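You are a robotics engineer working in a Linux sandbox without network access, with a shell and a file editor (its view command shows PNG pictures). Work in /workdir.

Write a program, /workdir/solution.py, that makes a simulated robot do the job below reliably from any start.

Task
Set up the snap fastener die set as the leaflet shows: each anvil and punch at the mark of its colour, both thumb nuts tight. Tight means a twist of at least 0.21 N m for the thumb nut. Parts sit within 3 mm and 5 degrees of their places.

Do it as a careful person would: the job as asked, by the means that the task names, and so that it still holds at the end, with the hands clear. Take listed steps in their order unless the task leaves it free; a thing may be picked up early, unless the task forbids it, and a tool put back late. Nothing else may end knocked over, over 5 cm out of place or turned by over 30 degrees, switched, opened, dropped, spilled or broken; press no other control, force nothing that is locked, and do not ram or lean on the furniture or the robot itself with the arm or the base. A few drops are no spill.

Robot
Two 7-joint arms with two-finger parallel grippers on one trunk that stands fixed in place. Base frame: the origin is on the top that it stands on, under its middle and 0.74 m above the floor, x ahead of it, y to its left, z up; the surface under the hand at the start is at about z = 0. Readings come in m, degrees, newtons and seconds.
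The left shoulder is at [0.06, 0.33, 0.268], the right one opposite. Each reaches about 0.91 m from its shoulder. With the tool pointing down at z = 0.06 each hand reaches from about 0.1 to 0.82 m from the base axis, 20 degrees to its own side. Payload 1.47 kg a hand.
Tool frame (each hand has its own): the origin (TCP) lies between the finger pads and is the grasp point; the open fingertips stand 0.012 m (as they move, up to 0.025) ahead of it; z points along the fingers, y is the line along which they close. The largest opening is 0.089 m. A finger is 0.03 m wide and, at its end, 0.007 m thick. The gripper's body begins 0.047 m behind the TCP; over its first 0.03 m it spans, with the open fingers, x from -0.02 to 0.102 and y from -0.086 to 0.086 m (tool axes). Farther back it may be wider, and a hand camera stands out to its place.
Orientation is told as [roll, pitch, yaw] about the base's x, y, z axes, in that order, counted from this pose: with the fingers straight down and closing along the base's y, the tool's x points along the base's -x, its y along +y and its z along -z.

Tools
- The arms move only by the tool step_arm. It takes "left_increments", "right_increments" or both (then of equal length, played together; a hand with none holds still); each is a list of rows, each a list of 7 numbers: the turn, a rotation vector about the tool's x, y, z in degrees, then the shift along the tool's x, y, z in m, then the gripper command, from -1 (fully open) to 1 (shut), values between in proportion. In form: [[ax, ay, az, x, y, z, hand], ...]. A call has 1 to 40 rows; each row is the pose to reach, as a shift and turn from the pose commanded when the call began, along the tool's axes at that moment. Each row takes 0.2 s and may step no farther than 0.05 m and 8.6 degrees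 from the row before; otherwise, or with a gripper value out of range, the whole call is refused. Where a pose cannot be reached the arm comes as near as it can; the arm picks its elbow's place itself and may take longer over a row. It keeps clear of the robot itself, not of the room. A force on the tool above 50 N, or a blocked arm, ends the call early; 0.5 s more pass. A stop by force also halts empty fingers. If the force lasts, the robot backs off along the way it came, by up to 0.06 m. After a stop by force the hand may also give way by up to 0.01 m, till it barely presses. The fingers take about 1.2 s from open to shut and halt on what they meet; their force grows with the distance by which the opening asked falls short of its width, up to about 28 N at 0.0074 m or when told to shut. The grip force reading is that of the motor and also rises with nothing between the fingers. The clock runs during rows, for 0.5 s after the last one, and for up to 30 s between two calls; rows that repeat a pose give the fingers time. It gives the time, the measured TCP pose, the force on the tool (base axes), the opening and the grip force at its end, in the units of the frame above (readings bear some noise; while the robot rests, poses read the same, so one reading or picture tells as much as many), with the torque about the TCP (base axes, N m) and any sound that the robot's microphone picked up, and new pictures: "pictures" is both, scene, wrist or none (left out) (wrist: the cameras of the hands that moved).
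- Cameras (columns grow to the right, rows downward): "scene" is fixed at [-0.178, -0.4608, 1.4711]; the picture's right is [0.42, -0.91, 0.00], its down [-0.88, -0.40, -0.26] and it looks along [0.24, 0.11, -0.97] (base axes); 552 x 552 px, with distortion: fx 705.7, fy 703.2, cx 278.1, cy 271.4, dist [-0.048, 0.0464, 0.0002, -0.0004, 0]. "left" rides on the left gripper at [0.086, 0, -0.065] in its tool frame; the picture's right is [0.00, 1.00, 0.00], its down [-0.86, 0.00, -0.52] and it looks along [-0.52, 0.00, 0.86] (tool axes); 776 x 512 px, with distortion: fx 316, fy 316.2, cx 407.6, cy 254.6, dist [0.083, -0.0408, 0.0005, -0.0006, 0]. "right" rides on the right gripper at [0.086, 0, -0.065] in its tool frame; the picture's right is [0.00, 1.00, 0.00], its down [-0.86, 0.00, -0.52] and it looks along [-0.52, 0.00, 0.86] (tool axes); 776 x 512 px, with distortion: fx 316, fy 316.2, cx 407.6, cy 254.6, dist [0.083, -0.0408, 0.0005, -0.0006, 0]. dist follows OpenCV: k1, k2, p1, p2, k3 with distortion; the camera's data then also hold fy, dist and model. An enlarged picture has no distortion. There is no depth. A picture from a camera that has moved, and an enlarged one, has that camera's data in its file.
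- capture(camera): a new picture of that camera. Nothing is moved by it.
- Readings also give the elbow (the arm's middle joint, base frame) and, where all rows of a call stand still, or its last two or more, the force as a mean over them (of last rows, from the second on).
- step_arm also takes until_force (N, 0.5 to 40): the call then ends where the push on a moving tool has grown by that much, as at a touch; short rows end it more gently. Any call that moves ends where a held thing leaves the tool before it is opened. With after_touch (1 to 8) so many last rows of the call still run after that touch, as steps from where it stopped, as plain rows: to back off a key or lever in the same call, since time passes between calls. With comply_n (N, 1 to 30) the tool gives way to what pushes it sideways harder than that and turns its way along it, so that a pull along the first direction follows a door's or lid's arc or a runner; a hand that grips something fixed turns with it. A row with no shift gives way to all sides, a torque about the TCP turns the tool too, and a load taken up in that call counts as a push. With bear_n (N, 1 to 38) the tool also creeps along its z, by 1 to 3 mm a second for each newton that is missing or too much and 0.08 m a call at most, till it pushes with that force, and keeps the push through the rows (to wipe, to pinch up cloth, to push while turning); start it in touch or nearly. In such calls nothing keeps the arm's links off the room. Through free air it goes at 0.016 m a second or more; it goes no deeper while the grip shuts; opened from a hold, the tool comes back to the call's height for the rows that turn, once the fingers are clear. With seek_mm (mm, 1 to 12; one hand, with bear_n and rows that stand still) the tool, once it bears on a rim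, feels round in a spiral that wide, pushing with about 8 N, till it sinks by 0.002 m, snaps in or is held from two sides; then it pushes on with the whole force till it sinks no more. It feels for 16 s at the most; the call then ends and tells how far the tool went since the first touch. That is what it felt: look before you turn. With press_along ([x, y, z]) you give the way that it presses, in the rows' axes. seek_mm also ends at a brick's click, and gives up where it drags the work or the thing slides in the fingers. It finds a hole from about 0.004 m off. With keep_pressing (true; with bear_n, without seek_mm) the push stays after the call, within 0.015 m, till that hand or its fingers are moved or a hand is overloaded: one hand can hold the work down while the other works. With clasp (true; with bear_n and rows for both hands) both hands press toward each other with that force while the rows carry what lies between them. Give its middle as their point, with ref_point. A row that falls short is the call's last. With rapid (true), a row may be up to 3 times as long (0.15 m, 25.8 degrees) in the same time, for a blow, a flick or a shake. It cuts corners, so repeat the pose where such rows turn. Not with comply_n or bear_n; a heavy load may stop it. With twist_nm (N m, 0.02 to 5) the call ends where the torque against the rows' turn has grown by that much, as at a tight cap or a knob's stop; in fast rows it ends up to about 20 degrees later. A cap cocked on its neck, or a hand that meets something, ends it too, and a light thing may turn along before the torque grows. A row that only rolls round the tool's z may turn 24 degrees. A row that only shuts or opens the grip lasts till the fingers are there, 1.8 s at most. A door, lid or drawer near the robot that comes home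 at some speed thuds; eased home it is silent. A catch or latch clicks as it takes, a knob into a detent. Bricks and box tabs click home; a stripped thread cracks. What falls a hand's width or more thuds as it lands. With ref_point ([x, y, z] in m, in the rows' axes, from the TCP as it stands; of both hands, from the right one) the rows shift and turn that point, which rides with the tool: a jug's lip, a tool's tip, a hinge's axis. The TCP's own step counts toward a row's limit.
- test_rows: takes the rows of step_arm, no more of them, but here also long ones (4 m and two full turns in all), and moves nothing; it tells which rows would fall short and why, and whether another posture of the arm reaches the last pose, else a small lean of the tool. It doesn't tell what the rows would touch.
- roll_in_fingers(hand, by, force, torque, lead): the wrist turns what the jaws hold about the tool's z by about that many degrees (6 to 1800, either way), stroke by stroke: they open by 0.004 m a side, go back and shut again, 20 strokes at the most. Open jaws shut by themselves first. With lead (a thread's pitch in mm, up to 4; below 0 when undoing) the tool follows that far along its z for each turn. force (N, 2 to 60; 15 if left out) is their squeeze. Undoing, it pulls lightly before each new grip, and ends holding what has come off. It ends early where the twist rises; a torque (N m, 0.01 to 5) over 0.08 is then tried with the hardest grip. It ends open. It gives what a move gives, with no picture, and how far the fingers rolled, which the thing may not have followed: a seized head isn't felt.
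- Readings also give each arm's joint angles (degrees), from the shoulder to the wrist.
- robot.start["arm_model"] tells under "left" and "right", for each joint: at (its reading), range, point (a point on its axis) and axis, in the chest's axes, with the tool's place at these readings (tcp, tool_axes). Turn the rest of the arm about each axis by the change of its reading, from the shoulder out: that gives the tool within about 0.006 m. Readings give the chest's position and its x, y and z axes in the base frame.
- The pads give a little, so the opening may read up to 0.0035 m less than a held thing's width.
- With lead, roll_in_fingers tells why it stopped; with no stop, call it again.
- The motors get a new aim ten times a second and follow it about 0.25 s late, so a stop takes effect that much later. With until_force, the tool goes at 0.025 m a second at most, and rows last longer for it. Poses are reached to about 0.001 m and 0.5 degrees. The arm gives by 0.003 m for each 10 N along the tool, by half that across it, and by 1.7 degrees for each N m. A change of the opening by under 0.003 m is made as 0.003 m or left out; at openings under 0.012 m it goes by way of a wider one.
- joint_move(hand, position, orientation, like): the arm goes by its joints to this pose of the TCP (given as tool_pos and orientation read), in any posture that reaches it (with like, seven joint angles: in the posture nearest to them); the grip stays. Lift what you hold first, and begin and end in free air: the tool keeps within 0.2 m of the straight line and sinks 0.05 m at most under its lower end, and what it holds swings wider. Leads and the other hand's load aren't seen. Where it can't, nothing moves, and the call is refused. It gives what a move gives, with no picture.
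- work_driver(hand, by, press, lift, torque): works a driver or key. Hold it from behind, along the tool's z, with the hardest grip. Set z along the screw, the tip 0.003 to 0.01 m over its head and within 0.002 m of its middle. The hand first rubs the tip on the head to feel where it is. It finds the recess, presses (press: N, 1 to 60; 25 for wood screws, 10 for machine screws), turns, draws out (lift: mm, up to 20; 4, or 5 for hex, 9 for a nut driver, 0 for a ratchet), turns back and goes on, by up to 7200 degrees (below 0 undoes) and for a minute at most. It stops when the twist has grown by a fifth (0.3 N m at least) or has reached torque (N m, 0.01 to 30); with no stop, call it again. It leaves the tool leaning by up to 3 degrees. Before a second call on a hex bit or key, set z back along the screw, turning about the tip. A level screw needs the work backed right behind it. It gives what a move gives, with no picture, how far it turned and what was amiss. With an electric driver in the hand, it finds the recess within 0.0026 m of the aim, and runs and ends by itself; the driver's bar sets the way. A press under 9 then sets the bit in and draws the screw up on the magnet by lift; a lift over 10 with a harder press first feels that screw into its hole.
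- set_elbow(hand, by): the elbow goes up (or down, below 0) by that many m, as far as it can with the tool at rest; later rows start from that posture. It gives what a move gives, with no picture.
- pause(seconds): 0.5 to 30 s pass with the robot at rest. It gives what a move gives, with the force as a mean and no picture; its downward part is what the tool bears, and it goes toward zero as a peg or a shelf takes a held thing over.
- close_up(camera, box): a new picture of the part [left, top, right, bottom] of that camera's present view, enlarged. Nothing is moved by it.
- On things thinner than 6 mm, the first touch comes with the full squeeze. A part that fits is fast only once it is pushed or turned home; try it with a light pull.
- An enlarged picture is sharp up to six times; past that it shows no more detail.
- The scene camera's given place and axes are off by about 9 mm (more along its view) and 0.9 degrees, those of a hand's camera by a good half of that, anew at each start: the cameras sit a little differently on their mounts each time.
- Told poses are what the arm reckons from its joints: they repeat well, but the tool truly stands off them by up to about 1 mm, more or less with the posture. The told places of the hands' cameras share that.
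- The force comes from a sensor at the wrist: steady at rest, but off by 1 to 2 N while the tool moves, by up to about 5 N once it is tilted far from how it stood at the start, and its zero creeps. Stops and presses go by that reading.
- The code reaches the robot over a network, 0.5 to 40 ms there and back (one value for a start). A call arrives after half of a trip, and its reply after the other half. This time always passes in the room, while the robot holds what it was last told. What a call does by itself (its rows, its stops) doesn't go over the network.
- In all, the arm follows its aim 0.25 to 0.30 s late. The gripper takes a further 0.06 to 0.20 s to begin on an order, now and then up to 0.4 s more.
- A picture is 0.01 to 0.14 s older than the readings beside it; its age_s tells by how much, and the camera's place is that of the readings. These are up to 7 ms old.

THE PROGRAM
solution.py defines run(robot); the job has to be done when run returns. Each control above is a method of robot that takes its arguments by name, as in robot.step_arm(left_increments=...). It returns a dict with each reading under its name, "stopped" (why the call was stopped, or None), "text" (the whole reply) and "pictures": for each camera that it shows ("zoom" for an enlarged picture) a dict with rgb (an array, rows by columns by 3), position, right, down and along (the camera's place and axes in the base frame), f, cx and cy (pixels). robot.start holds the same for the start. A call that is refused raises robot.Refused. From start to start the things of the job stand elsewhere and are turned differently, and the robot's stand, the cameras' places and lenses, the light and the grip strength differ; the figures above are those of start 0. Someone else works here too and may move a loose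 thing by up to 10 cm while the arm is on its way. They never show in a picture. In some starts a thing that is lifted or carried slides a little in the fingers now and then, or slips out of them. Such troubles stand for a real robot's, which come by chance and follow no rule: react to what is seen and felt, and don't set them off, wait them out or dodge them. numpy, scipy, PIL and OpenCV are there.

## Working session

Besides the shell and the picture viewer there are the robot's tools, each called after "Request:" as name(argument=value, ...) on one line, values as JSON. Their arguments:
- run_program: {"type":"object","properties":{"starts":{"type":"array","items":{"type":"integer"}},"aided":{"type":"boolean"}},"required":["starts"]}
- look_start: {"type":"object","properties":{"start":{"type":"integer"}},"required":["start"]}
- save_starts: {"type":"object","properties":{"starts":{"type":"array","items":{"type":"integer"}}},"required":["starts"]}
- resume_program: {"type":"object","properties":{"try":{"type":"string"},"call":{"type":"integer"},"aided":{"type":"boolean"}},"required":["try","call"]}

Start 0 reads:
t: 0.0
left_tool_pos: [0.3178, -0.0429, 0.3845]
left_orientation: [0.0, 0.0, -0.1]
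left_ft_force: [0.0, 0.0, 0.0]
left_wrist_torque: [0.0, 0.0, 0.0]
left_opening: 0.0888
left_gripper_force: 0.1
left_joint angles: [49.2, -3.9, 5.8, 95.6, 0.4, 88.2, -125.0]
left_elbow: [0.077, 0.302, 0.564]
right_tool_pos: [0.0683, -0.7303, 0.3188]
right_orientation: [0.0, 0.0, 0.0]
right_ft_force: [0.0, 0.0, 0.0]
right_wrist_torque: [0.0, 0.0, 0.0]
right_opening: 0.0888
right_gripper_force: 0.1
right_joint angles: [-79.6, -15.5, -8.0, 117.9, -2.2, 77.5, 93.1]
right_elbow: [0.0481, -0.3041, 0.564]
chest position: [0.0001, -0.0001, 0.268]
chest axes: [[1.0, 0.0, 0.0], [0.0, 1.0, 0.0], [0.0, 0.0, 1.0]]
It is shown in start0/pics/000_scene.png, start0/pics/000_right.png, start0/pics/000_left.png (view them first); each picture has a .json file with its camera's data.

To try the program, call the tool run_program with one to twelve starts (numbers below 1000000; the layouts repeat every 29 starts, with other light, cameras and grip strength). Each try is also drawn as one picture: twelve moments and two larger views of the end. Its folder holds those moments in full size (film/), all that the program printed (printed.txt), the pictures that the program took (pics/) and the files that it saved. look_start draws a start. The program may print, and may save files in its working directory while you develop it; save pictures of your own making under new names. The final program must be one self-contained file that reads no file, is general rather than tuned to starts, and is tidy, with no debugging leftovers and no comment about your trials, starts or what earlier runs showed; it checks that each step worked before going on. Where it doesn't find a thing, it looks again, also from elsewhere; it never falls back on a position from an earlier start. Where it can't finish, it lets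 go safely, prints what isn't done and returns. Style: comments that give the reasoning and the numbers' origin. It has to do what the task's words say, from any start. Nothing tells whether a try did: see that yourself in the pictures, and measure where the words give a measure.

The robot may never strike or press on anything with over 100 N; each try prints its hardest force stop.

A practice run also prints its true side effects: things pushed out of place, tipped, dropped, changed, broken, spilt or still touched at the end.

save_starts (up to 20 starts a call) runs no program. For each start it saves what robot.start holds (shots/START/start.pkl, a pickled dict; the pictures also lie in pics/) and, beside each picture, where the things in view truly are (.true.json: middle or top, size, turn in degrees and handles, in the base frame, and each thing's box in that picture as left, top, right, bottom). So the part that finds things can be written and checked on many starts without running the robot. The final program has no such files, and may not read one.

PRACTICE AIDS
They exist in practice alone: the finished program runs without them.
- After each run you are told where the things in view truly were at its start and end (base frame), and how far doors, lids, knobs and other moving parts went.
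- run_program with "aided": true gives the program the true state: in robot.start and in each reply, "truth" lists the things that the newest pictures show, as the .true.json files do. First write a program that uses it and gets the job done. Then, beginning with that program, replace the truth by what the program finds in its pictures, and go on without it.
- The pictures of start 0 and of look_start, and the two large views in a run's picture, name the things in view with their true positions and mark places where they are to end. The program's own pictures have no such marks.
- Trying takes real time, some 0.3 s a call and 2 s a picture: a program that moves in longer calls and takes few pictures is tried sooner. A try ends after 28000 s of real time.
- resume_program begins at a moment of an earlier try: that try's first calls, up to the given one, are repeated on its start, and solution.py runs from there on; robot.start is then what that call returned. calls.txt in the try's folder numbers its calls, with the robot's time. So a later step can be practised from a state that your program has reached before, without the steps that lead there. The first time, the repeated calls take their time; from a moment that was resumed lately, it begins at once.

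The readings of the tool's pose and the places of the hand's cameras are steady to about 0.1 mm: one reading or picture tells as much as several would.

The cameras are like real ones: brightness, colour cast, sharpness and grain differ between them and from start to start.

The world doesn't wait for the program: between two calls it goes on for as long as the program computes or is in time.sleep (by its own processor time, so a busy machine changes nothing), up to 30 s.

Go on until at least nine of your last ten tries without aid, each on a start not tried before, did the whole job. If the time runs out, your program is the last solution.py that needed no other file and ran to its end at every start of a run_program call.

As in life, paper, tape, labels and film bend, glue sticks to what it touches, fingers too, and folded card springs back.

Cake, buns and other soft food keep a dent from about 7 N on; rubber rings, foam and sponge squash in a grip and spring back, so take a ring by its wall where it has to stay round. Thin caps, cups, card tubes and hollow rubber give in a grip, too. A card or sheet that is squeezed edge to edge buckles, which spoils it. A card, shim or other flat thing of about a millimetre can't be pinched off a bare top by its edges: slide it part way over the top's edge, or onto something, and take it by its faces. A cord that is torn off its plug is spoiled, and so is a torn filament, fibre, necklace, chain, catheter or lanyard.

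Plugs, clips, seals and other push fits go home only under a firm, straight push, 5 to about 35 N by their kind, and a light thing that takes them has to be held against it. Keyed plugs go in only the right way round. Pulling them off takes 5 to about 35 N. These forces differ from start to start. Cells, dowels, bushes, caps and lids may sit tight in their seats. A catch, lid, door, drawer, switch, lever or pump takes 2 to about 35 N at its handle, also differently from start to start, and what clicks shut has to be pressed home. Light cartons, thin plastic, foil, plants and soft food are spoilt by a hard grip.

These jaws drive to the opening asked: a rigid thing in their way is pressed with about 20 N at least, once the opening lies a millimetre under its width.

```bash
cd /workdir; ls -laR . | head -50; cat start0/pics/*.json; nproc; free -g; python3 -V
```

```text
.:
total 16
drwxr-xr-x  4 agent agent 4096 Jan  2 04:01 .
drwxr-xr-x 22 root  root  4096 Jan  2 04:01 ..
drwxr-xr-x  2 agent agent 4096 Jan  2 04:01 pics
drwxr-xr-x  3 agent agent 4096 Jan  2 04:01 start0

./pics:
total 8
drwxr-xr-x 2 agent agent 4096 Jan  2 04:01 .
drwxr-xr-x 4 agent agent 4096 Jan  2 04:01 ..

./start0:
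total 12
drwxr-xr-x 3 agent agent 4096 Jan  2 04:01 .
drwxr-xr-x 4 agent agent 4096 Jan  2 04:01 ..
drwxr-xr-x 2 agent agent 4096 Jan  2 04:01 pics

./start0/pics:
total 1396
drwxr-xr-x 2 agent agent   4096 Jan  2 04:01 .
drwxr-xr-x 3 agent agent   4096 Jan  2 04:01 ..
-rw-r--r-- 1 agent agent    273 Jan  1  1970 000_left.json
-rw-r--r-- 1 agent agent 465249 Jan  1  1970 000_left.png
-rw-r--r-- 1 agent agent    266 Jan  1  1970 000_right.json
-rw-r--r-- 1 agent agent 529045 Jan  1  1970 000_right.png
-rw-r--r-- 1 agent agent    274 Jan  1  1970 000_scene.json
-rw-r--r-- 1 agent agent 405948 Jan  1  1970 000_scene.png
{"position": [0.2321, -0.0431, 0.45], "right": [0.001, 1.0, -0.0003], "down": [0.8558, -0.0007, 0.5175], "along": [0.5175, -0.0007, -0.8558], "f": 316.0, "cx": 407.6, "cy": 254.6, "fy": 316.2, "dist": [0.083, -0.0408, 0.0005, -0.0006, 0], "model": "radial", "age_s": 0.103}{"position": [-0.018, -0.7311, 0.3832], "right": [0.0, 1.0, 0.0], "down": [0.8558, -0.0001, 0.5172], "along": [0.5172, 0.0001, -0.8558], "f": 316.0, "cx": 407.6, "cy": 254.6, "fy": 316.2, "dist": [0.083, -0.0408, 0.0005, -0.0006, 0], "model": "radial", "age_s": 0.1}{"position": [-0.178, -0.4608, 1.4711], "right": [0.4167, -0.909, 0.0], "down": [-0.878, -0.4025, -0.259], "along": [0.2354, 0.1079, -0.9659], "f": 705.7, "cx": 278.1, "cy": 271.4, "fy": 703.2, "dist": [-0.048, 0.0464, 0.0002, -0.0004, 0], "model": "radial", "age_s": 0.098}2
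               total        used        free      shared  buff/cache   available
Mem:               3           0           3           0           0           3
Swap:              0           0           0
Python 3.13.15
```

View /workdir/start0/pics/000_scene.png

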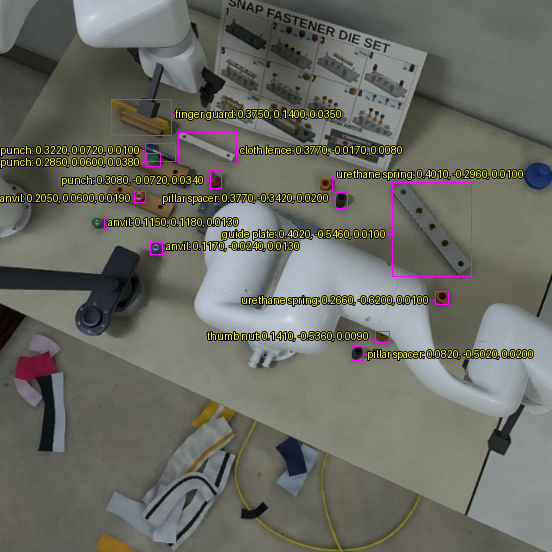

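View /workdir/start0/pics/000_left.png

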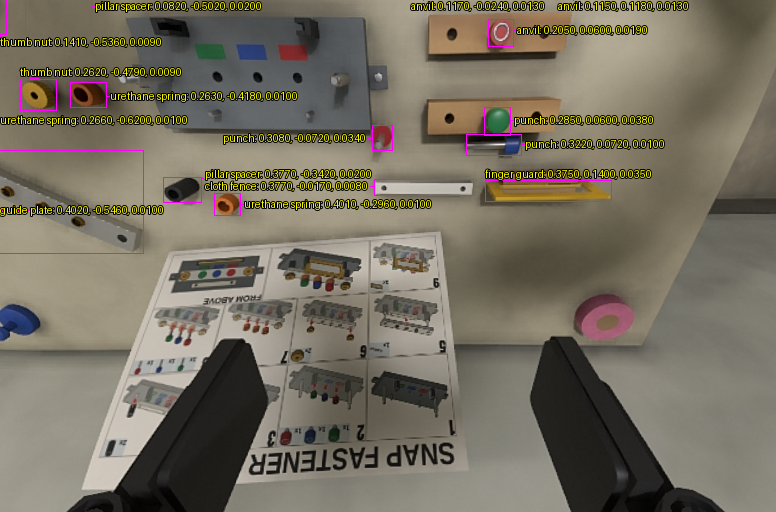

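View /workdir/start0/pics/000_right.png

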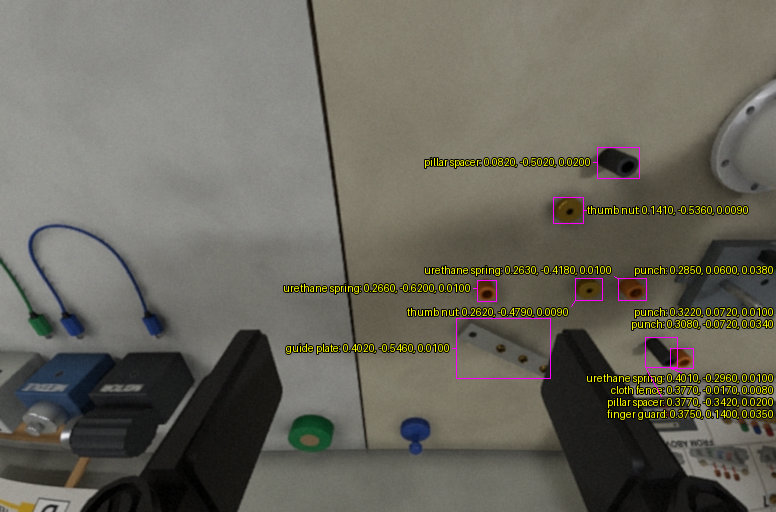

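Request:
save_starts(starts=[0,1,2,3,4,5,6,7,8,9,10,11,12,13,14,15,16,17,18,19])

```text
shots/0: start.pkl, pics/000_scene.true.json, pics/000_right.true.json, pics/000_left.true.json
shots/1: start.pkl, pics/000_scene.true.json, pics/000_right.true.json, pics/000_left.true.json
shots/2: start.pkl, pics/000_scene.true.json, pics/000_right.true.json, pics/000_left.true.json
shots/3: start.pkl, pics/000_scene.true.json, pics/000_right.true.json, pics/000_left.true.json
shots/4: start.pkl, pics/000_scene.true.json, pics/000_right.true.json, pics/000_left.true.json
shots/5: start.pkl, pics/000_scene.true.json, pics/000_right.true.json, pics/000_left.true.json
shots/6: start.pkl, pics/000_scene.true.json, pics/000_right.true.json, pics/000_left.true.json
shots/7: start.pkl, pics/000_scene.true.json, pics/000_right.true.json, pics/000_left.true.json
shots/8: start.pkl, pics/000_scene.true.json, pics/000_right.true.json, pics/000_left.true.json
shots/9: start.pkl, pics/000_scene.true.json, pics/000_right.true.json, pics/000_left.true.json
shots/10: start.pkl, pics/000_scene.true.json, pics/000_right.true.json, pics/000_left.true.json
shots/11: start.pkl, pics/000_scene.true.json, pics/000_right.true.json, pics/000_left.true.json
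shots/12: start.pkl, pics/000_scene.true.json, pics/000_right.true.json, pics/000_left.true.json
shots/13: start.pkl, pics/000_scene.true.json, pics/000_right.true.json, pics/000_left.true.json
shots/14: start.pkl, pics/000_scene.true.json, pics/000_right.true.json, pics/000_left.true.json
shots/15: start.pkl, pics/000_scene.true.json, pics/000_right.true.json, pics/000_left.true.json
shots/16: start.pkl, pics/000_scene.true.json, pics/000_right.true.json, pics/000_left.true.json
shots/17: start.pkl, pics/000_scene.true.json, pics/000_right.true.json, pics/000_left.true.json
shots/18: start.pkl, pics/000_scene.true.json, pics/000_right.true.json, pics/000_left.true.json
shots/19: start.pkl, pics/000_scene.true.json, pics/000_right.true.json, pics/000_left.true.json
```

```bash
cd /workdir; ls -R shots | head -30; cat shots/0/pics/*scene*.true.json; python3 -c "
import pickle
d=pickle.load(open('shots/0/start.pkl','rb'))
for k,v in d.items():
    if k=='pictures':
        for c,p in v.items(): print(c,{a:(b if a!='rgb' else b.shape) for a,b in p.items()})
    else: print(k,':',v)
"; pip list 2>/dev/null
```

```text
shots:
0
1
10
11
12
13
14
15
16
17
18
19
2
3
4
5
6
7
8
9

shots/0:
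pics
start.pkl

shots/0/pics:
000_left.json
000_left.png
000_left.true.json
{"time_s": 0.0, "things": [{"name": "anvil", "centre": [0.205, 0.06, 0.019], "size": [0.022, 0.022, 0.026], "yaw": -90.0, "tilt": 0, "foot_top_z": [0.006, 0.032], "box": [134, 191, 145, 202]}, {"name": "punch", "centre": [0.308, -0.072, 0.034], "size": [0.025, 0.025, 0.068], "yaw": 10.0, "tilt": 180, "foot_top_z": [0.0, 0.068], "box": [210, 170, 221, 188]}, {"name": "urethane spring", "centre": [0.401, -0.296, 0.01], "size": [0.025, 0.025, 0.02], "yaw": 118.0, "tilt": 0, "foot_top_z": [0.0, 0.02], "box": [319, 177, 332, 191]}, {"name": "anvil", "centre": [0.117, -0.024, 0.013], "size": [0.022, 0.022, 0.026], "yaw": -116.0, "tilt": 0, "foot_top_z": [0.0, 0.026], "box": [150, 242, 162, 254]}, {"name": "punch", "centre": [0.322, 0.072, 0.01], "size": [0.025, 0.025, 0.068], "yaw": -178.0, "tilt": 81, "foot_top_z": [-0.01, 0.029], "box": [145, 143, 175, 161]}, {"name": "urethane spring", "centre": [0.266, -0.62, 0.01], "size": [0.025, 0.025, 0.02], "yaw": -147.0, "tilt": 0, "foot_top_z": [0.0, 0.02], "box": [435, 291, 448, 304]}, {"name": "anvil", "centre": [0.115, 0.118, 0.013], "size": [0.022, 0.022, 0.026], "yaw": 78.0, "tilt": 0, "foot_top_z": [0.0, 0.026], "box": [91, 217, 104, 229]}, {"name": "punch", "centre": [0.285, 0.06, 0.038], "size": [0.025, 0.025, 0.068], "yaw": -90.0, "tilt": 0, "foot_top_z": [0.004, 0.072], "box": [146, 153, 160, 166]}, {"name": "urethane spring", "centre": [0.263, -0.418, 0.01], "size": [0.025, 0.025, 0.02], "yaw": 123.0, "tilt": 0, "foot_top_z": [0.0, 0.02]}, {"name": "cloth fence", "centre": [0.377, -0.017, 0.008], "size": [0.136, 0.016, 0.016], "yaw": -91.0, "tilt": 0, "foot_top_z": [0.0, 0.016], "box": [178, 132, 236, 163]}, {"name": "guide plate", "centre": [0.402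, -0.546, 0.01], "size": [0.232, 0.036, 0.019], "yaw": -121.0, "tilt": 0, "foot_top_z": [0.0, 0.019], "box": [392, 182, 471, 276]}, {"name": "pillar spacer", "centre": [0.377, -0.342, 0.02], "size": [0.022, 0.022, 0.04], "yaw": 172.0, "tilt": 0, "foot_top_z": [0.0, 0.04], "box": [335, 192, 347, 208]}, {"name": "pillar spacer", "centre": [0.082, -0.502, 0.02], "size": [0.022, 0.022, 0.04], "yaw": -11.0, "tilt": 0, "foot_top_z": [0.0, 0.04], "box": [351, 346, 363, 360]}, {"name": "finger guard", "centre": [0.375, 0.14, 0.035], "size": [0.14, 0.005, 0.06], "yaw": -90.0, "tilt": 0, "foot_top_z": [0.005, 0.065], "box": [111, 99, 171, 135]}, {"name": "thumb nut", "centre": [0.262, -0.479, 0.009], "size": [0.03, 0.03, 0.017], "yaw": -33.0, "tilt": 0, "foot_top_z": [0.0, 0.017]}, {"name": "thumb nut", "centre": [0.141, -0.536, 0.009], "size": [0.03, 0.03, 0.017], "yaw": 103.0, "tilt": 0, "foot_top_z": [0.0, 0.017], "box": [375, 331, 389, 342]}]}stopped : None
text : t: 0.0
left_tool_pos: [0.3178, -0.0429, 0.3845]
left_orientation: [0.0, 0.0, -0.1]
left_ft_force: [0.0, 0.0, 0.0]
left_wrist_torque: [0.0, 0.0, 0.0]
left_opening: 0.0888
left_gripper_force: 0.1
left_joint angles: [49.2, -3.9, 5.8, 95.6, 0.4, 88.2, -125.0]
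left_elbow: [0.077, 0.302, 0.564]
right_tool_pos: [0.0683, -0.7303, 0.3188]
right_orientation: [0.0, 0.0, 0.0]
right_ft_force: [0.0, 0.0, 0.0]
right_wrist_torque: [0.0, 0.0, 0.0]
right_opening: 0.0888
right_gripper_force: 0.1
right_joint angles: [-79.6, -15.5, -8.0, 117.9, -2.2, 77.5, 93.1]
right_elbow: [0.0481, -0.3041, 0.564]
chest position: [0.0001, -0.0001, 0.268]
chest axes: [[1.0, 0.0, 0.0], [0.0, 1.0, 0.0], [0.0, 0.0, 1.0]]
t : 0.0
left_tool_pos : [0.3178, -0.0429, 0.3845]
left_orientation : [0.0, 0.0, -0.1]
left_ft_force : [0.0, 0.0, 0.0]
left_wrist_torque : [0.0, 0.0, 0.0]
left_opening : 0.0888
left_gripper_force : 0.1
left_joint angles : [49.2, -3.9, 5.8, 95.6, 0.4, 88.2, -125.0]
left_elbow : [0.077, 0.302, 0.564]
right_tool_pos : [0.0683, -0.7303, 0.3188]
right_orientation : [0.0, 0.0, 0.0]
right_ft_force : [0.0, 0.0, 0.0]
right_wrist_torque : [0.0, 0.0, 0.0]
right_opening : 0.0888
right_gripper_force : 0.1
right_joint angles : [-79.6, -15.5, -8.0, 117.9, -2.2, 77.5, 93.1]
right_elbow : [0.0481, -0.3041, 0.564]
chest position : [0.0001, -0.0001, 0.268]
chest axes : [[1.0, 0.0, 0.0], [0.0, 1.0, 0.0], [0.0, 0.0, 1.0]]
scene {'position': array([-0.178 , -0.4608,  1.4711]), 'right': array([ 0.4167, -0.909 ,  0.    ]), 'down': array([-0.878 , -0.4025, -0.259 ]), 'along': array([ 0.2354,  0.1079, -0.9659]), 'f': 705.7, 'cx': 278.1, 'cy': 271.4, 'fy': 703.2, 'dist': array([-0.048 ,  0.0464,  0.0002, -0.0004,  0.    ]), 'model': 'radial', 'age_s': 0.098, 'rgb': (552, 552, 3)}
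right {'position': array([-0.018 , -0.7311,  0.3832]), 'right': array([0., 1., 0.]), 'down': array([ 8.558e-01, -1.000e-04,  5.172e-01]), 'along': array([ 5.172e-01,  1.000e-04, -8.558e-01]), 'f': 316.0, 'cx': 407.6, 'cy': 254.6, 'fy': 316.2, 'dist': array([ 0.083 , -0.0408,  0.0005, -0.0006,  0.    ]), 'model': 'radial', 'age_s': 0.1, 'rgb': (512, 776, 3)}
left {'position': array([ 0.2321, -0.0431,  0.45  ]), 'right': array([ 1.e-03,  1.e+00, -3.e-04]), 'down': array([ 8.558e-01, -7.000e-04,  5.175e-01]), 'along': array([ 5.175e-01, -7.000e-04, -8.558e-01]), 'f': 316.0, 'cx': 407.6, 'cy': 254.6, 'fy': 316.2, 'dist': array([ 0.083 , -0.0408,  0.0005, -0.0006,  0.    ]), 'model': 'radial', 'age_s': 0.103, 'rgb': (512, 776, 3)}
arm_model : {'left': {'at': [49.22, -3.9, 5.82, 95.61, 0.41, 88.25, -125.05], 'range': [[-175.0, 175.0], [-116.0, 118.0], [-175.0, 175.0], [-3.0, 181.0], [-175.0, 175.0], [-95.0, 178.0], [-175.0, 175.0]], 'point': [[0.06, 0.33, 0.0], [0.06, 0.33, 0.0], [0.047, 0.3451, 0.2924], [0.077, 0.3021, 0.2959], [0.2742, 0.0194, 0.363], [0.2742, 0.0194, 0.363], [0.3178, -0.0429, 0.266]], 'axis': [[0.0, 0.0, -1.0], [0.7572, 0.6532, 0.0], [0.0444, -0.0514, -0.9977], [0.8194, 0.5732, 0.0069], [-0.5732, 0.8189, 0.0302], [0.8193, 0.5734, -0.0003], [0.0001, 0.0005, 1.0]], 'slides': [False, False, False, False, False, False, False], 'tcp': [0.3178, -0.0429, 0.1162], 'tool_axes': [[-1.0, 0.001, 0.0001], [0.001, 1.0, -0.0005], [-0.0001, -0.0005, -1.0]]}, 'right': {'at': [-79.61, -15.48, -8.01, 117.88, -2.18, 77.45, 93.15], 'range': [[-175.0, 175.0], [-116.0, 118.0], [-175.0, 175.0], [-3.0, 181.0], [-175.0, 175.0], [-95.0, 178.0], [-175.0, 175.0]], 'point': [[0.06, -0.33, 0.0], [0.06, -0.33, 0.0], [0.0459, -0.2531, 0.2824], [0.0477, -0.3037, 0.2963], [0.064, -0.6544, 0.2975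], [0.064, -0.6544, 0.2975], [0.0681, -0.7303, 0.2006]], 'axis': [[0.0, 0.0, 1.0], [0.9836, 0.1803, 0.0], [-0.0481, 0.2626, 0.9637], [0.9982, 0.0464, 0.0372], [0.0534, -0.9747, -0.217], [0.9985, 0.0547, 0.0], [0.0, -0.0002, -1.0]], 'slides': [False, False, False, False, False, False, False], 'tcp': [0.0681, -0.7304, 0.0508], 'tool_axes': [[-1.0, 0.0002, 0.0], [0.0002, 1.0, -0.0002], [0.0, -0.0002, -1.0]]}}
```

```bash
cd /workdir; ls; python3 -c "
import numpy, scipy, cv2, PIL
print(numpy.__version__, scipy.__version__, cv2.__version__, PIL.__version__)
import importlib
for m in ['matplotlib','sklearn','torch','skimage','numba']:
    try: importlib.import_module(m); print(m,'ok')
    except Exception as e: print(m,'no')
"; which gcc g++ cc; python3 - <<'E'
import json,glob
for s in range(20):
    d=json.load(open(f'/workdir/shots/{s}/pics/000_scene.true.json'))
    import pickle
    p=pickle.load(open(f'/workdir/shots/{s}/start.pkl','rb'))
    print('start',s,p['left_tool_pos'],p['left_orientation'],p['right_tool_pos'],p['right_orientation'],p['chest position'],p['pictures']['scene']['position'],p['pictures']['scene']['rgb'].shape,p['pictures']['left']['rgb'].shape,p['pictures']['left']['f'])
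    if s<4:
      for t in sorted(d['things'],key=lambda t:t['name']): print('   ',t['name'],t['centre'],t['size'],t['yaw'],t['tilt'])
E
```

```text
pics
shots
start0
2.3.5 1.16.1 4.12.0 12.3.0
matplotlib no
sklearn no
torch no
skimage no
numba no
start 0 [0.3178, -0.0429, 0.3845] [0.0, 0.0, -0.1] [0.0683, -0.7303, 0.3188] [0.0, 0.0, 0.0] [0.0001, -0.0001, 0.268] [-0.178  -0.4608  1.4711] (552, 552, 3) (512, 776, 3) 316.0
    anvil [0.205, 0.06, 0.019] [0.022, 0.022, 0.026] -90.0 0
    anvil [0.117, -0.024, 0.013] [0.022, 0.022, 0.026] -116.0 0
    anvil [0.115, 0.118, 0.013] [0.022, 0.022, 0.026] 78.0 0
    cloth fence [0.377, -0.017, 0.008] [0.136, 0.016, 0.016] -91.0 0
    finger guard [0.375, 0.14, 0.035] [0.14, 0.005, 0.06] -90.0 0
    guide plate [0.402, -0.546, 0.01] [0.232, 0.036, 0.019] -121.0 0
    pillar spacer [0.377, -0.342, 0.02] [0.022, 0.022, 0.04] 172.0 0
    pillar spacer [0.082, -0.502, 0.02] [0.022, 0.022, 0.04] -11.0 0
    punch [0.308, -0.072, 0.034] [0.025, 0.025, 0.068] 10.0 180
    punch [0.322, 0.072, 0.01] [0.025, 0.025, 0.068] -178.0 81
    punch [0.285, 0.06, 0.038] [0.025, 0.025, 0.068] -90.0 0
    thumb nut [0.262, -0.479, 0.009] [0.03, 0.03, 0.017] -33.0 0
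    thumb nut [0.141, -0.536, 0.009] [0.03, 0.03, 0.017] 103.0 0
    urethane spring [0.401, -0.296, 0.01] [0.025, 0.025, 0.02] 118.0 0
    urethane spring [0.266, -0.62, 0.01] [0.025, 0.025, 0.02] -147.0 0
    urethane spring [0.263, -0.418, 0.01] [0.025, 0.025, 0.02] 123.0 0
start 1 [0.389, -0.0438, 0.2912] [-0.1, -0.1, -0.1] [0.4081, -0.4298, 0.3709] [0.0, 0.1, 0.1] [-0.0001, 0.0, 0.2681] [-0.1736 -0.139   1.4761] (552, 552, 3) (512, 776, 3) 316.0
    anvil [0.225, 0.101, 0.013] [0.022, 0.022, 0.026] -117.0 0
    anvil [0.276, 0.019, 0.013] [0.022, 0.022, 0.026] 110.0 180
    anvil [0.115, 0.126, 0.013] [0.022, 0.022, 0.026] -60.0 0
    cloth fence [0.112, -0.08, 0.008] [0.136, 0.016, 0.016] 137.0 0
    finger guard [0.425, 0.19, 0.035] [0.14, 0.005, 0.06] -90.0 0
    guide plate [0.338, -0.432, 0.01] [0.232, 0.036, 0.019] 88.0 0
    leaflet [0.557, -0.059, 0.133] [0.42, 0.193, 0.265] -88.0 0
    pillar spacer [0.415, -0.354, 0.02] [0.022, 0.022, 0.04] -83.0 0
    punch [0.335, -0.008, 0.011] [0.025, 0.025, 0.068] -60.0 79
    punch [0.335, 0.16, 0.038] [0.025, 0.025, 0.068] -90.0 0
    punch [0.335, 0.11, 0.038] [0.025, 0.025, 0.068] -90.0 0
    thumb nut [0.146, -0.608, 0.009] [0.03, 0.03, 0.017] -100.0 0
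    thumb nut [0.415, -0.565, 0.009] [0.03, 0.03, 0.017] -37.0 0
    urethane spring [0.189, -0.289, 0.01] [0.025, 0.025, 0.02] 118.0 0
    urethane spring [0.263, -0.523, 0.01] [0.025, 0.025, 0.02] -135.0 0
start 2 [0.3281, 0.3266, 0.3755] [0.0, 0.1, 0.0] [0.39, -0.0345, 0.3338] [0.0, -0.1, 0.0] [-0.0, -0.0001, 0.2681] [-0.1753  0.095   1.151 ] (552, 552, 3) (512, 776, 3) 316.0
    anvil [0.304, 0.276, 0.013] [0.022, 0.022, 0.026] 102.0 0
    anvil [0.14, 0.2, 0.013] [0.022, 0.022, 0.026] -105.0 0
    anvil [0.079, 0.216, 0.013] [0.022, 0.022, 0.026] -79.0 0
    cloth fence [0.147, 0.049, 0.008] [0.136, 0.016, 0.016] 124.0 0
    finger guard [0.425, 0.39, 0.035] [0.14, 0.005, 0.06] -90.0 0
    guide plate [0.378, -0.437, 0.01] [0.232, 0.036, 0.019] 165.0 0
    pillar spacer [0.407, 0.115, 0.02] [0.022, 0.022, 0.04] -161.0 0
    pillar spacer [0.124, -0.057, 0.02] [0.022, 0.022, 0.04] 150.0 0
    punch [0.339, 0.217, 0.01] [0.025, 0.025, 0.068] 71.0 81
    punch [0.335, 0.36, 0.038] [0.025, 0.025, 0.068] -90.0 0
    punch [0.36, 0.281, 0.034] [0.025, 0.025, 0.068] -34.0 0
    thumb nut [0.265, -0.277, 0.009] [0.03, 0.03, 0.017] 17.0 0
    thumb nut [0.356, -0.265, 0.009] [0.03, 0.03, 0.017] 134.0 0
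    urethane spring [0.389, 0.028, 0.01] [0.025, 0.025, 0.02] -7.0 0
    urethane spring [0.448, -0.181, 0.01] [0.025, 0.025, 0.02] -140.0 0
    urethane spring [0.405, -0.034, 0.01] [0.025, 0.025, 0.02] 175.0 0
start 3 [0.3585, 0.1578, 0.3411] [0.0, 0.0, 0.0] [0.3603, -0.1529, 0.3614] [-0.1, 0.1, 0.0] [-0.0001, -0.0001, 0.268] [-0.011  -0.1535  1.1231] (552, 552, 3) (512, 776, 3) 316.0
    anvil [0.188, 0.207, 0.013] [0.022, 0.022, 0.026] 55.0 180
    anvil [0.284, 0.143, 0.013] [0.022, 0.022, 0.026] 47.0 0
    anvil [0.162, 0.202, 0.013] [0.022, 0.022, 0.026] 86.0 0
    cloth fence [0.417, 0.017, 0.008] [0.136, 0.016, 0.016] 33.0 0
    finger guard [0.425, 0.29, 0.035] [0.14, 0.005, 0.06] -90.0 0
    guide plate [0.342, -0.359, 0.01] [0.232, 0.036, 0.019] -55.0 0
    pillar spacer [0.529, -0.27, 0.02] [0.022, 0.022, 0.04] -75.0 0
    pillar spacer [0.181, -0.114, 0.02] [0.022, 0.022, 0.04] 135.0 0
    punch [0.418, 0.124, 0.01] [0.025, 0.025, 0.068] -77.0 81
    punch [0.377, 0.302, 0.01] [0.025, 0.025, 0.068] 15.0 81
    punch [0.335, 0.21, 0.038] [0.025, 0.025, 0.068] -90.0 0
    thumb nut [0.155, -0.441, 0.009] [0.03, 0.03, 0.017] 163.0 0
    thumb nut [0.175, -0.384, 0.009] [0.03, 0.03, 0.017] 53.0 0
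    urethane spring [0.217, -0.279, 0.01] [0.025, 0.025, 0.02] 111.0 0
    urethane spring [0.497, -0.199, 0.01] [0.025, 0.025, 0.02] -163.0 0
    urethane spring [0.414, -0.516, 0.01] [0.025, 0.025, 0.02] 34.0 0
start 4 [0.482, 0.4172, 0.3054] [0.0, 0.0, 0.0] [0.391, -0.0281, 0.336] [0.0, 0.0, -0.1] [0.0001, -0.0001, 0.268] [0.0874 0.8486 0.6699] (552, 552, 3) (512, 776, 3) 316.0
start 5 [0.3626, 0.1482, 0.3258] [0.0, -0.1, -0.1] [0.3714, -0.1241, 0.3188] [-0.3, 0.0, 0.2] [0.0002, 0.0001, 0.2679] [ 0.0653 -0.9419  0.4926] (552, 552, 3) (512, 776, 3) 316.0
start 6 [0.3916, 0.2457, 0.3413] [-0.1, -0.1, 0.0] [0.3578, -0.1593, 0.3343] [0.0, 0.0, 0.0] [0.0002, -0.0001, 0.268] [-0.0969  0.1443  1.086 ] (552, 552, 3) (512, 776, 3) 316.0
start 7 [0.4626, -0.0115, 0.2989] [0.0, 0.0, 0.0] [0.4003, -0.5198, 0.3089] [0.1, 0.0, -0.1] [-0.0, -0.0, 0.268] [ 0.0946 -1.0887  0.4678] (552, 552, 3) (512, 776, 3) 316.0
start 8 [0.3841, 0.076, 0.3839] [0.0, 0.0, 0.0] [0.3783, -0.2663, 0.334] [0.1, -0.1, 0.0] [0.0002, -0.0003, 0.2681] [-0.112   0.0855  1.143 ] (552, 552, 3) (512, 776, 3) 316.0
start 9 [0.3639, 0.1451, 0.3388] [0.1, 0.0, -0.1] [0.3465, -0.1826, 0.3582] [0.0, 0.0, 0.0] [0.0, 0.0, 0.2681] [-0.0937 -0.1163  1.0515] (552, 552, 3) (512, 776, 3) 316.0
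start 10 [0.3696, 0.1295, 0.3435] [0.0, 0.0, 0.0] [0.335, -0.2041, 0.3837] [0.0, 0.1, 0.0] [-0.0, 0.0, 0.2681] [ 0.0683 -0.1004  1.1135] (552, 552, 3) (512, 776, 3) 316.0
start 11 [0.3966, 0.5031, 0.2879] [-0.1, 0.0, -0.1] [0.39, 0.0276, 0.36] [0.1, 0.1, 0.0] [-0.0001, 0.0001, 0.268] [0.0208 0.0585 1.0957] (552, 552, 3) (512, 776, 3) 316.0
start 12 [0.4335, 0.4505, 0.346] [0.0, 0.0, 0.0] [0.3877, -0.0553, 0.3642] [0.0, 0.0, -0.1] [-0.0001, 0.0001, 0.268] [0.0574 0.145  1.1679] (552, 552, 3) (512, 776, 3) 316.0
start 13 [0.4234, 0.5057, 0.3565] [0.0, 0.0, 0.0] [0.4632, 0.0041, 0.3617] [0.0, 0.0, 0.0] [-0.0002, -0.0001, 0.2681] [-0.1886  0.0071  1.1327] (552, 552, 3) (512, 776, 3) 316.0
start 14 [0.4628, -0.0018, 0.3591] [0.0, 0.0, 0.0] [0.3558, -0.2966, 0.3782] [0.3, 0.0, -0.2] [0.0, -0.0001, 0.268] [-0.0449 -0.1737  1.1524] (552, 552, 3) (512, 776, 3) 316.0
start 15 [0.4629, -0.0123, 0.3537] [0.0, 0.0, 0.0] [0.3551, -0.3995, 0.3275] [-0.1, -0.1, -0.1] [0.0, 0.0, 0.268] [ 0.0261 -0.1549  1.1864] (552, 552, 3) (512, 776, 3) 316.0
start 16 [0.4309, 0.171, 0.3069] [0.0, -0.1, 0.2] [0.4101, -0.2145, 0.3139] [0.0, 0.1, -0.1] [0.0, 0.0002, 0.2681] [0.0087 0.1135 1.128 ] (552, 552, 3) (512, 776, 3) 316.0
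start 17 [0.4183, 0.3924, 0.3234] [0.1, 0.0, 0.0] [0.462, -0.0146, 0.3019] [-0.1, 0.0, 0.2] [0.0002, -0.0, 0.2679] [-0.0118 -0.0848  1.1245] (552, 552, 3) (512, 776, 3) 316.0
start 18 [0.4525, 0.4573, 0.3392] [0.0, -0.1, 0.0] [0.4615, -0.0298, 0.29] [0.0, 0.0, 0.0] [-0.0, -0.0001, 0.268] [0.0417 0.0074 1.1416] (552, 552, 3) (512, 776, 3) 316.0
start 19 [0.3704, 0.1273, 0.3667] [0.0, 0.0, 0.0] [0.3304, -0.2102, 0.3514] [0.0, 0.0, 0.0] [-0.0001, -0.0001, 0.268] [-9.430e-02  5.000e-04  1.128e+00] (552, 552, 3) (512, 776, 3) 316.0which: no gcc in (/usr/local/sbin:/usr/local/bin:/usr/sbin:/usr/bin:/sbin:/bin)
which: no g++ in (/usr/local/sbin:/usr/local/bin:/usr/sbin:/usr/bin:/sbin:/bin)
which: no cc in (/usr/local/sbin:/usr/local/bin:/usr/sbin:/usr/bin:/sbin:/bin)
```

```bash
cd /workdir; mkdir -p view; python3 - <<'E'
import pickle,numpy as np,cv2
ims=[pickle.load(open(f'shots/{s}/start.pkl','rb'))['pictures']['scene']['rgb'] for s in range(20)]
ims=[cv2.resize(i,(552,552)) for i in ims]
for k in range(2):
    g=np.vstack([np.hstack(ims[k*9+r*3:k*9+r*3+3]) for r in range(3)])
    cv2.imwrite(f'view/scenes{k}.png',g[...,::-1])
E
```

```text
(no output)
```

View /workdir/view/scenes0.png

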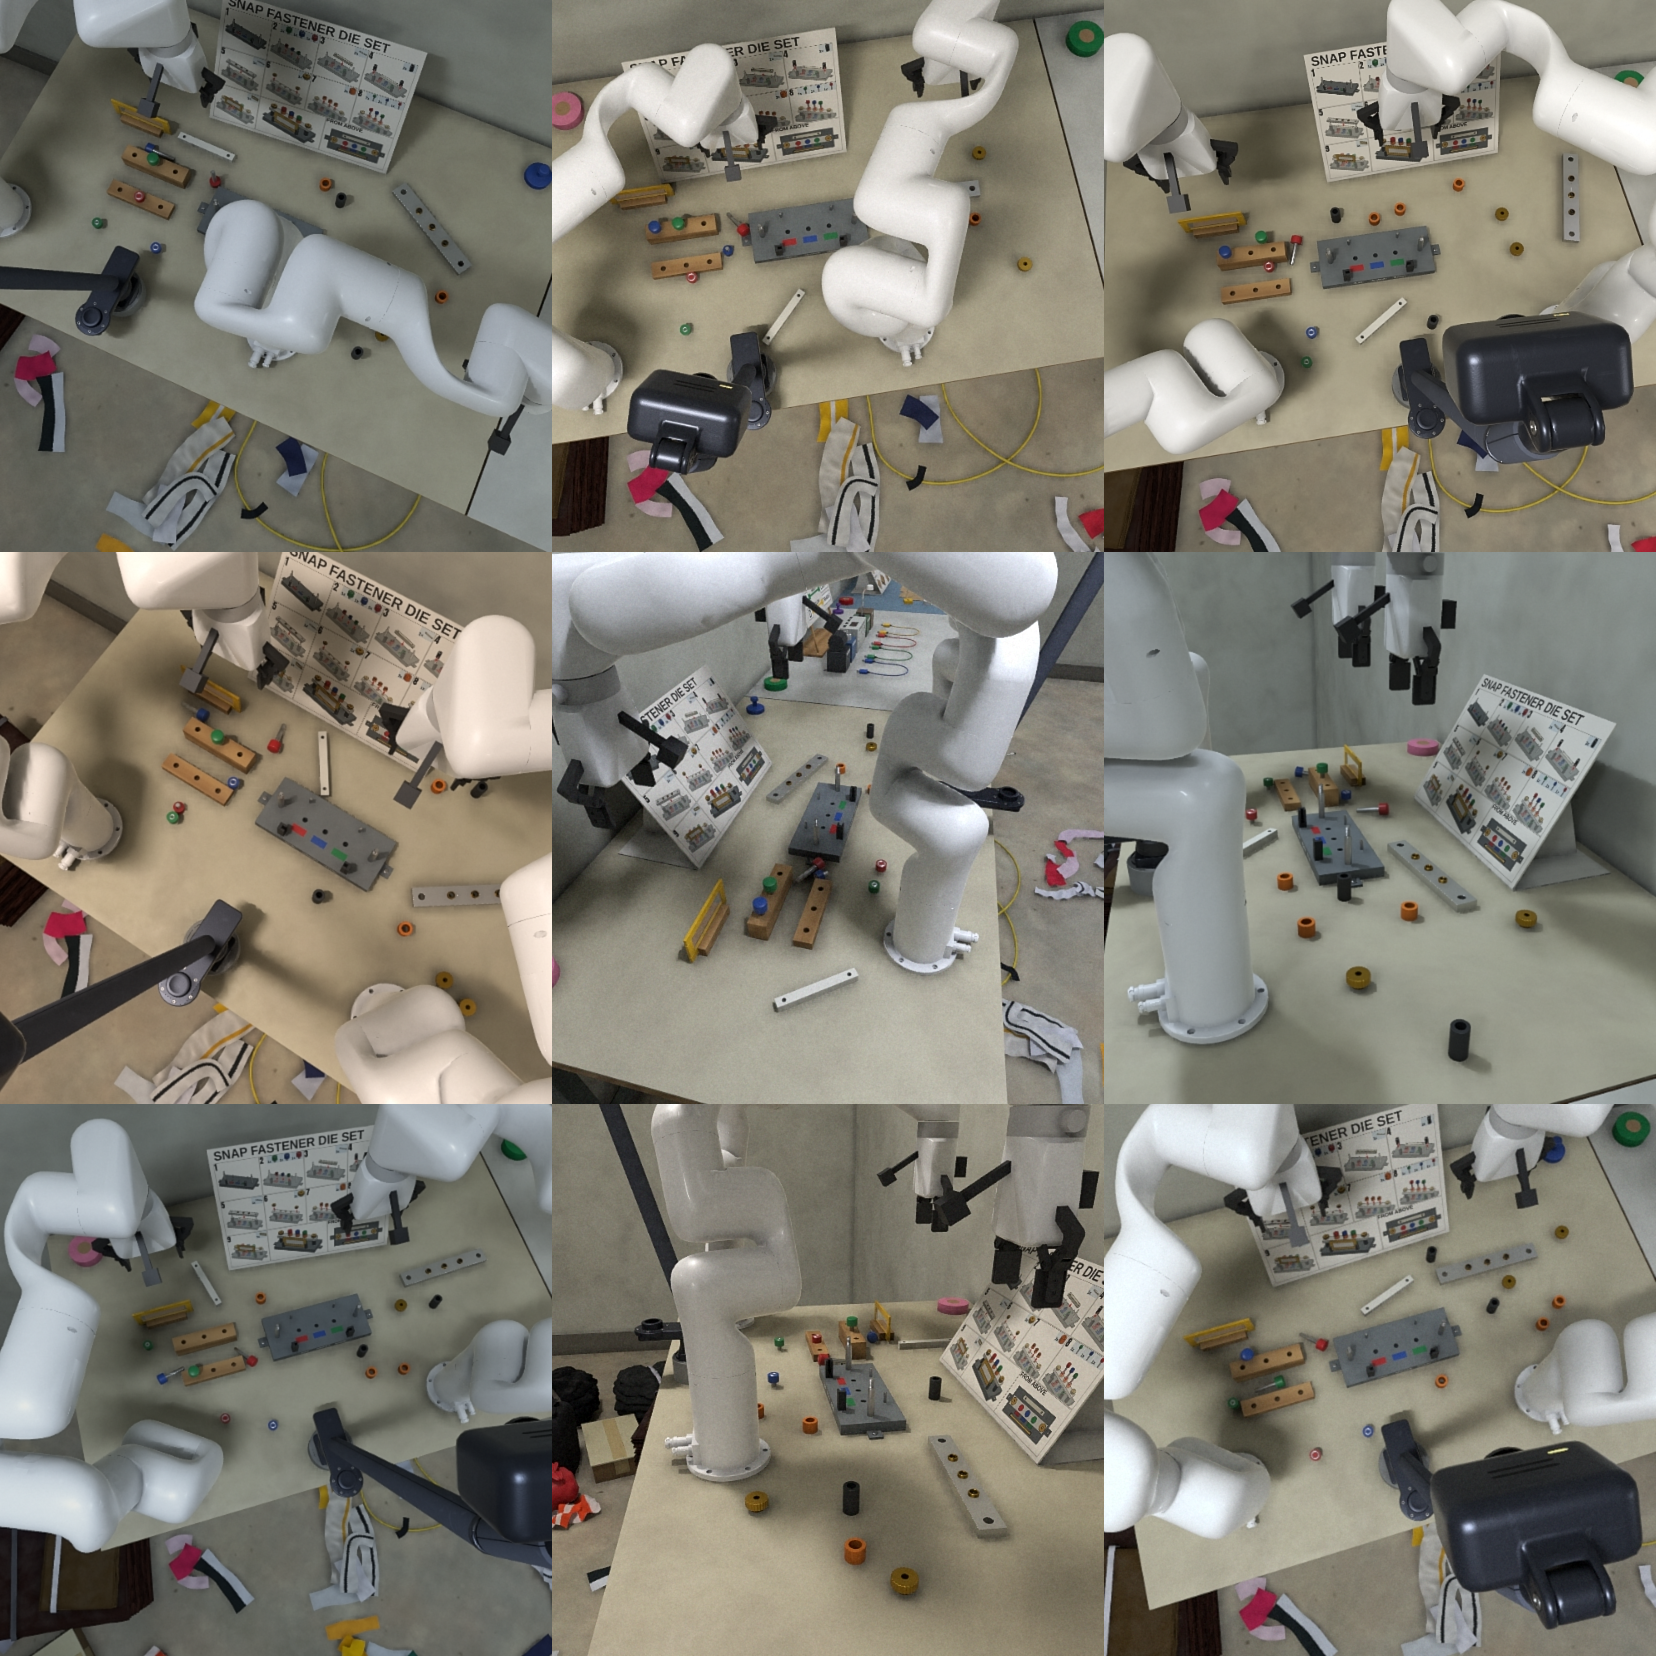

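```bash
cd /workdir; cat > solution.py <<'E'
import numpy as np, cv2
from scipy.spatial.transform import Rotation as Rot
def save(name,p,flip=False):
    im=p['rgb'][...,::-1]
    if flip: im=im[::-1,::-1]
    cv2.imwrite(name+'.png',im)
def run(robot):
    s=robot.start
    print([ (t) for t in s['truth']] if 'truth' in s else None)
    r=robot.joint_move(hand='left',position=[0.40,-0.16,0.33],orientation=[0,-25,0])
    print(r['text'])
    r=robot.capture(camera='left'); print(r['text']); save('a',r['pictures']['left'],True)
    print({k:v for k,v in r['pictures']['left'].items() if k!='rgb'})
    for i,b in enumerate([[170,20,620,320],[200,30,420,175],[400,30,620,175],[200,160,420,305],[400,160,620,305]]):
        r=robot.close_up(camera='left',box=b); print(r['text']); save(f'z{i}',r['pictures']['zoom'],True)
        print({k:(v if k!='rgb' else v.shape) for k,v in r['pictures']['zoom'].items()})
E
```

```text
(no output)
```

Request:
run_program(starts=[0], aided=true)

```text
start 0: the program ran to its end; ended at 1 s after 7 calls; force stops 0; side effects: none; picture: runs/002_start0/film.png
truly, at the start (base frame, m): anvil middle [0.205, 0.06, 0.019], turned -90.0 degrees; punch middle [0.308, -0.072, 0.034], turned 10.0 degrees; urethane spring middle [0.401, -0.296, 0.01], turned 118.0 degrees; anvil middle [0.117, -0.024, 0.013], turned -116.0 degrees; punch middle [0.322, 0.072, 0.01], turned -178.0 degrees; urethane spring middle [0.266, -0.62, 0.01], turned -147.0 degrees; anvil middle [0.115, 0.118, 0.013], turned 78.0 degrees; punch middle [0.285, 0.06, 0.038], turned -90.0 degrees; urethane spring middle [0.263, -0.418, 0.01], turned 123.0 degrees; cloth fence middle [0.377, -0.017, 0.008], turned -91.0 degrees; guide plate middle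 [0.402, -0.546, 0.01], turned -121.0 degrees; pillar spacer middle [0.377, -0.342, 0.02], turned 172.0 degrees; pillar spacer middle [0.082, -0.502, 0.02], turned -11.0 degrees; finger guard middle [0.375, 0.14, 0.035], turned -90.0 degrees; thumb nut middle [0.262, -0.479, 0.009], turned -33.0 degrees; thumb nut middle [0.141, -0.536, 0.009], turned 103.0 degrees
truly, at the end (base frame, m): anvil middle [0.205, 0.06, 0.019], turned -90.0 degrees; punch middle [0.308, -0.072, 0.034], turned 10.0 degrees; urethane spring middle [0.401, -0.296, 0.01], turned 118.0 degrees; anvil middle [0.117, -0.024, 0.013], turned -116.0 degrees; punch middle [0.322, 0.072, 0.01], turned -178.0 degrees; urethane spring middle [0.266, -0.62, 0.01], turned -147.0 degrees; anvil middle [0.115, 0.118, 0.013], turned 78.0 degrees; punch middle [0.285, 0.06, 0.038], turned -90.0 degrees; urethane spring middle [0.263, -0.418, 0.01], turned 123.0 degrees; cloth fence middle [0.377, -0.017, 0.008], turned -91.0 degrees; guide plate middle [0.402, -0.546, 0.01], turned -121.0 degrees; pillar spacer middle [0.377, -0.342, 0.02], turned 172.0 degrees; pillar spacer middle [0.082, -0.502, 0.02], turned -11.0 degrees; finger guard middle [0.375, 0.14, 0.035], turned -90.0 degrees; thumb nut middle [0.262, -0.479, 0.009], turned -33.0 degrees; thumb nut middle [0.141, -0.536, 0.009], turned 103.0 degrees
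8, 0.2]
left_ft_force: [0.0, -0.2, -0.4]
left_wrist_torque: [-0.02, 0.02, 0.0]
left_opening: 0.0888
left_gripper_force: 0.1
left_joint angles: [70.9, 13.4, -9.2, 89.5, -21.5, 66.9, -110.8]
left_elbow: [0.106, 0.2209, 0.541]
right_tool_pos: [0.0681, -0.7304, 0.3188]
right_orientation: [0.0, 0.0, 0.0]
right_ft_force: [0.0, 0.0, 0.1]
right_wrist_torque: [0.0, 0.01, 0.0]
right_opening: 0.0888
right_gripper_force: 0.1
right_joint angles: [-79.6, -15.5, -8.0, 117.9, -2.2, 77.4, 93.1]
right_elbow: [0.0481, -0.3041, 0.564]
chest position: [0.0001, -0.0001, 0.268]
chest axes: [[1.0, -0.0001, 0.0], [0.0001, 1.0, 0.0], [0.0, 0.0, 1.0]]
taken
{'position': array([ 0.2942, -0.1603,  0.3526]), 'right': array([-3.5e-03,  1.0e+00, -3.0e-04]), 'down': array([0.5593, 0.0023, 0.8289]), 'along': array([ 0.8289,  0.0028, -0.5594]), 'f': 316.0, 'cx': 407.6, 'cy': 254.6, 'fy': 316.2, 'dist': array([ 0.083 , -0.0408,  0.0005, -0.0006,  0.    ]), 'model': 'radial', 'age_s': 0.115}
1.75 times; it has an f, cx and cy of its own
{'position': array([ 0.2942, -0.1604,  0.3528]), 'right': array([-0.003 ,  1.    , -0.0014]), 'down': array([0.5586, 0.0029, 0.8294]), 'along': array([ 0.8294,  0.0017, -0.5586]), 'f': 554.3, 'cx': 408.2, 'cy': 398.7, 'age_s': 0.098, 'rgb': (513, 776, 3)}
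3.63 times; it has an f, cx and cy of its own
{'position': array([ 0.294 , -0.1604,  0.3532]), 'right': array([-0.0028,  1.    , -0.0021]), 'down': array([0.5579, 0.0033, 0.8299]), 'along': array([ 0.8299,  0.0013, -0.558 ]), 'f': 1147.2, 'cx': 731.2, 'cy': 792.7, 'age_s': 0.105, 'rgb': (513, 776, 3)}
3.63 times; it has an f, cx and cy of its own
{'position': array([ 0.2941, -0.1604,  0.3533]), 'right': array([-0.0027,  1.    , -0.0025]), 'down': array([0.5577, 0.0036, 0.83  ]), 'along': array([ 0.83  ,  0.0009, -0.5577]), 'f': 1146.0, 'cx': 27.4, 'cy': 792.1, 'age_s': 0.089, 'rgb': (513, 776, 3)}
3.56 times; it has an f, cx and cy of its own
{'position': array([ 0.2942, -0.1606,  0.3534]), 'right': array([-0.0027,  1.    , -0.0028]), 'down': array([0.5575, 0.0038, 0.8302]), 'along': array([ 8.302e-01,  7.000e-04, -5.575e-01]), 'f': 1123.8, 'cx': 724.8, 'cy': 334.1, 'age_s': 0.096, 'rgb': (513, 776, 3)}
3.56 times; it has an f, cx and cy of its own
{'position': array([ 0.2944, -0.1609,  0.3534]), 'right': array([-0.0027,  1.    , -0.003 ]), 'down': array([0.5573, 0.004 , 0.8303]), 'along': array([ 8.303e-01,  6.000e-04, -5.573e-01]), 'f': 1123.8, 'cx': 33.7, 'cy': 334.1, 'age_s': 0.112, 'rgb': (513, 776, 3)}
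```

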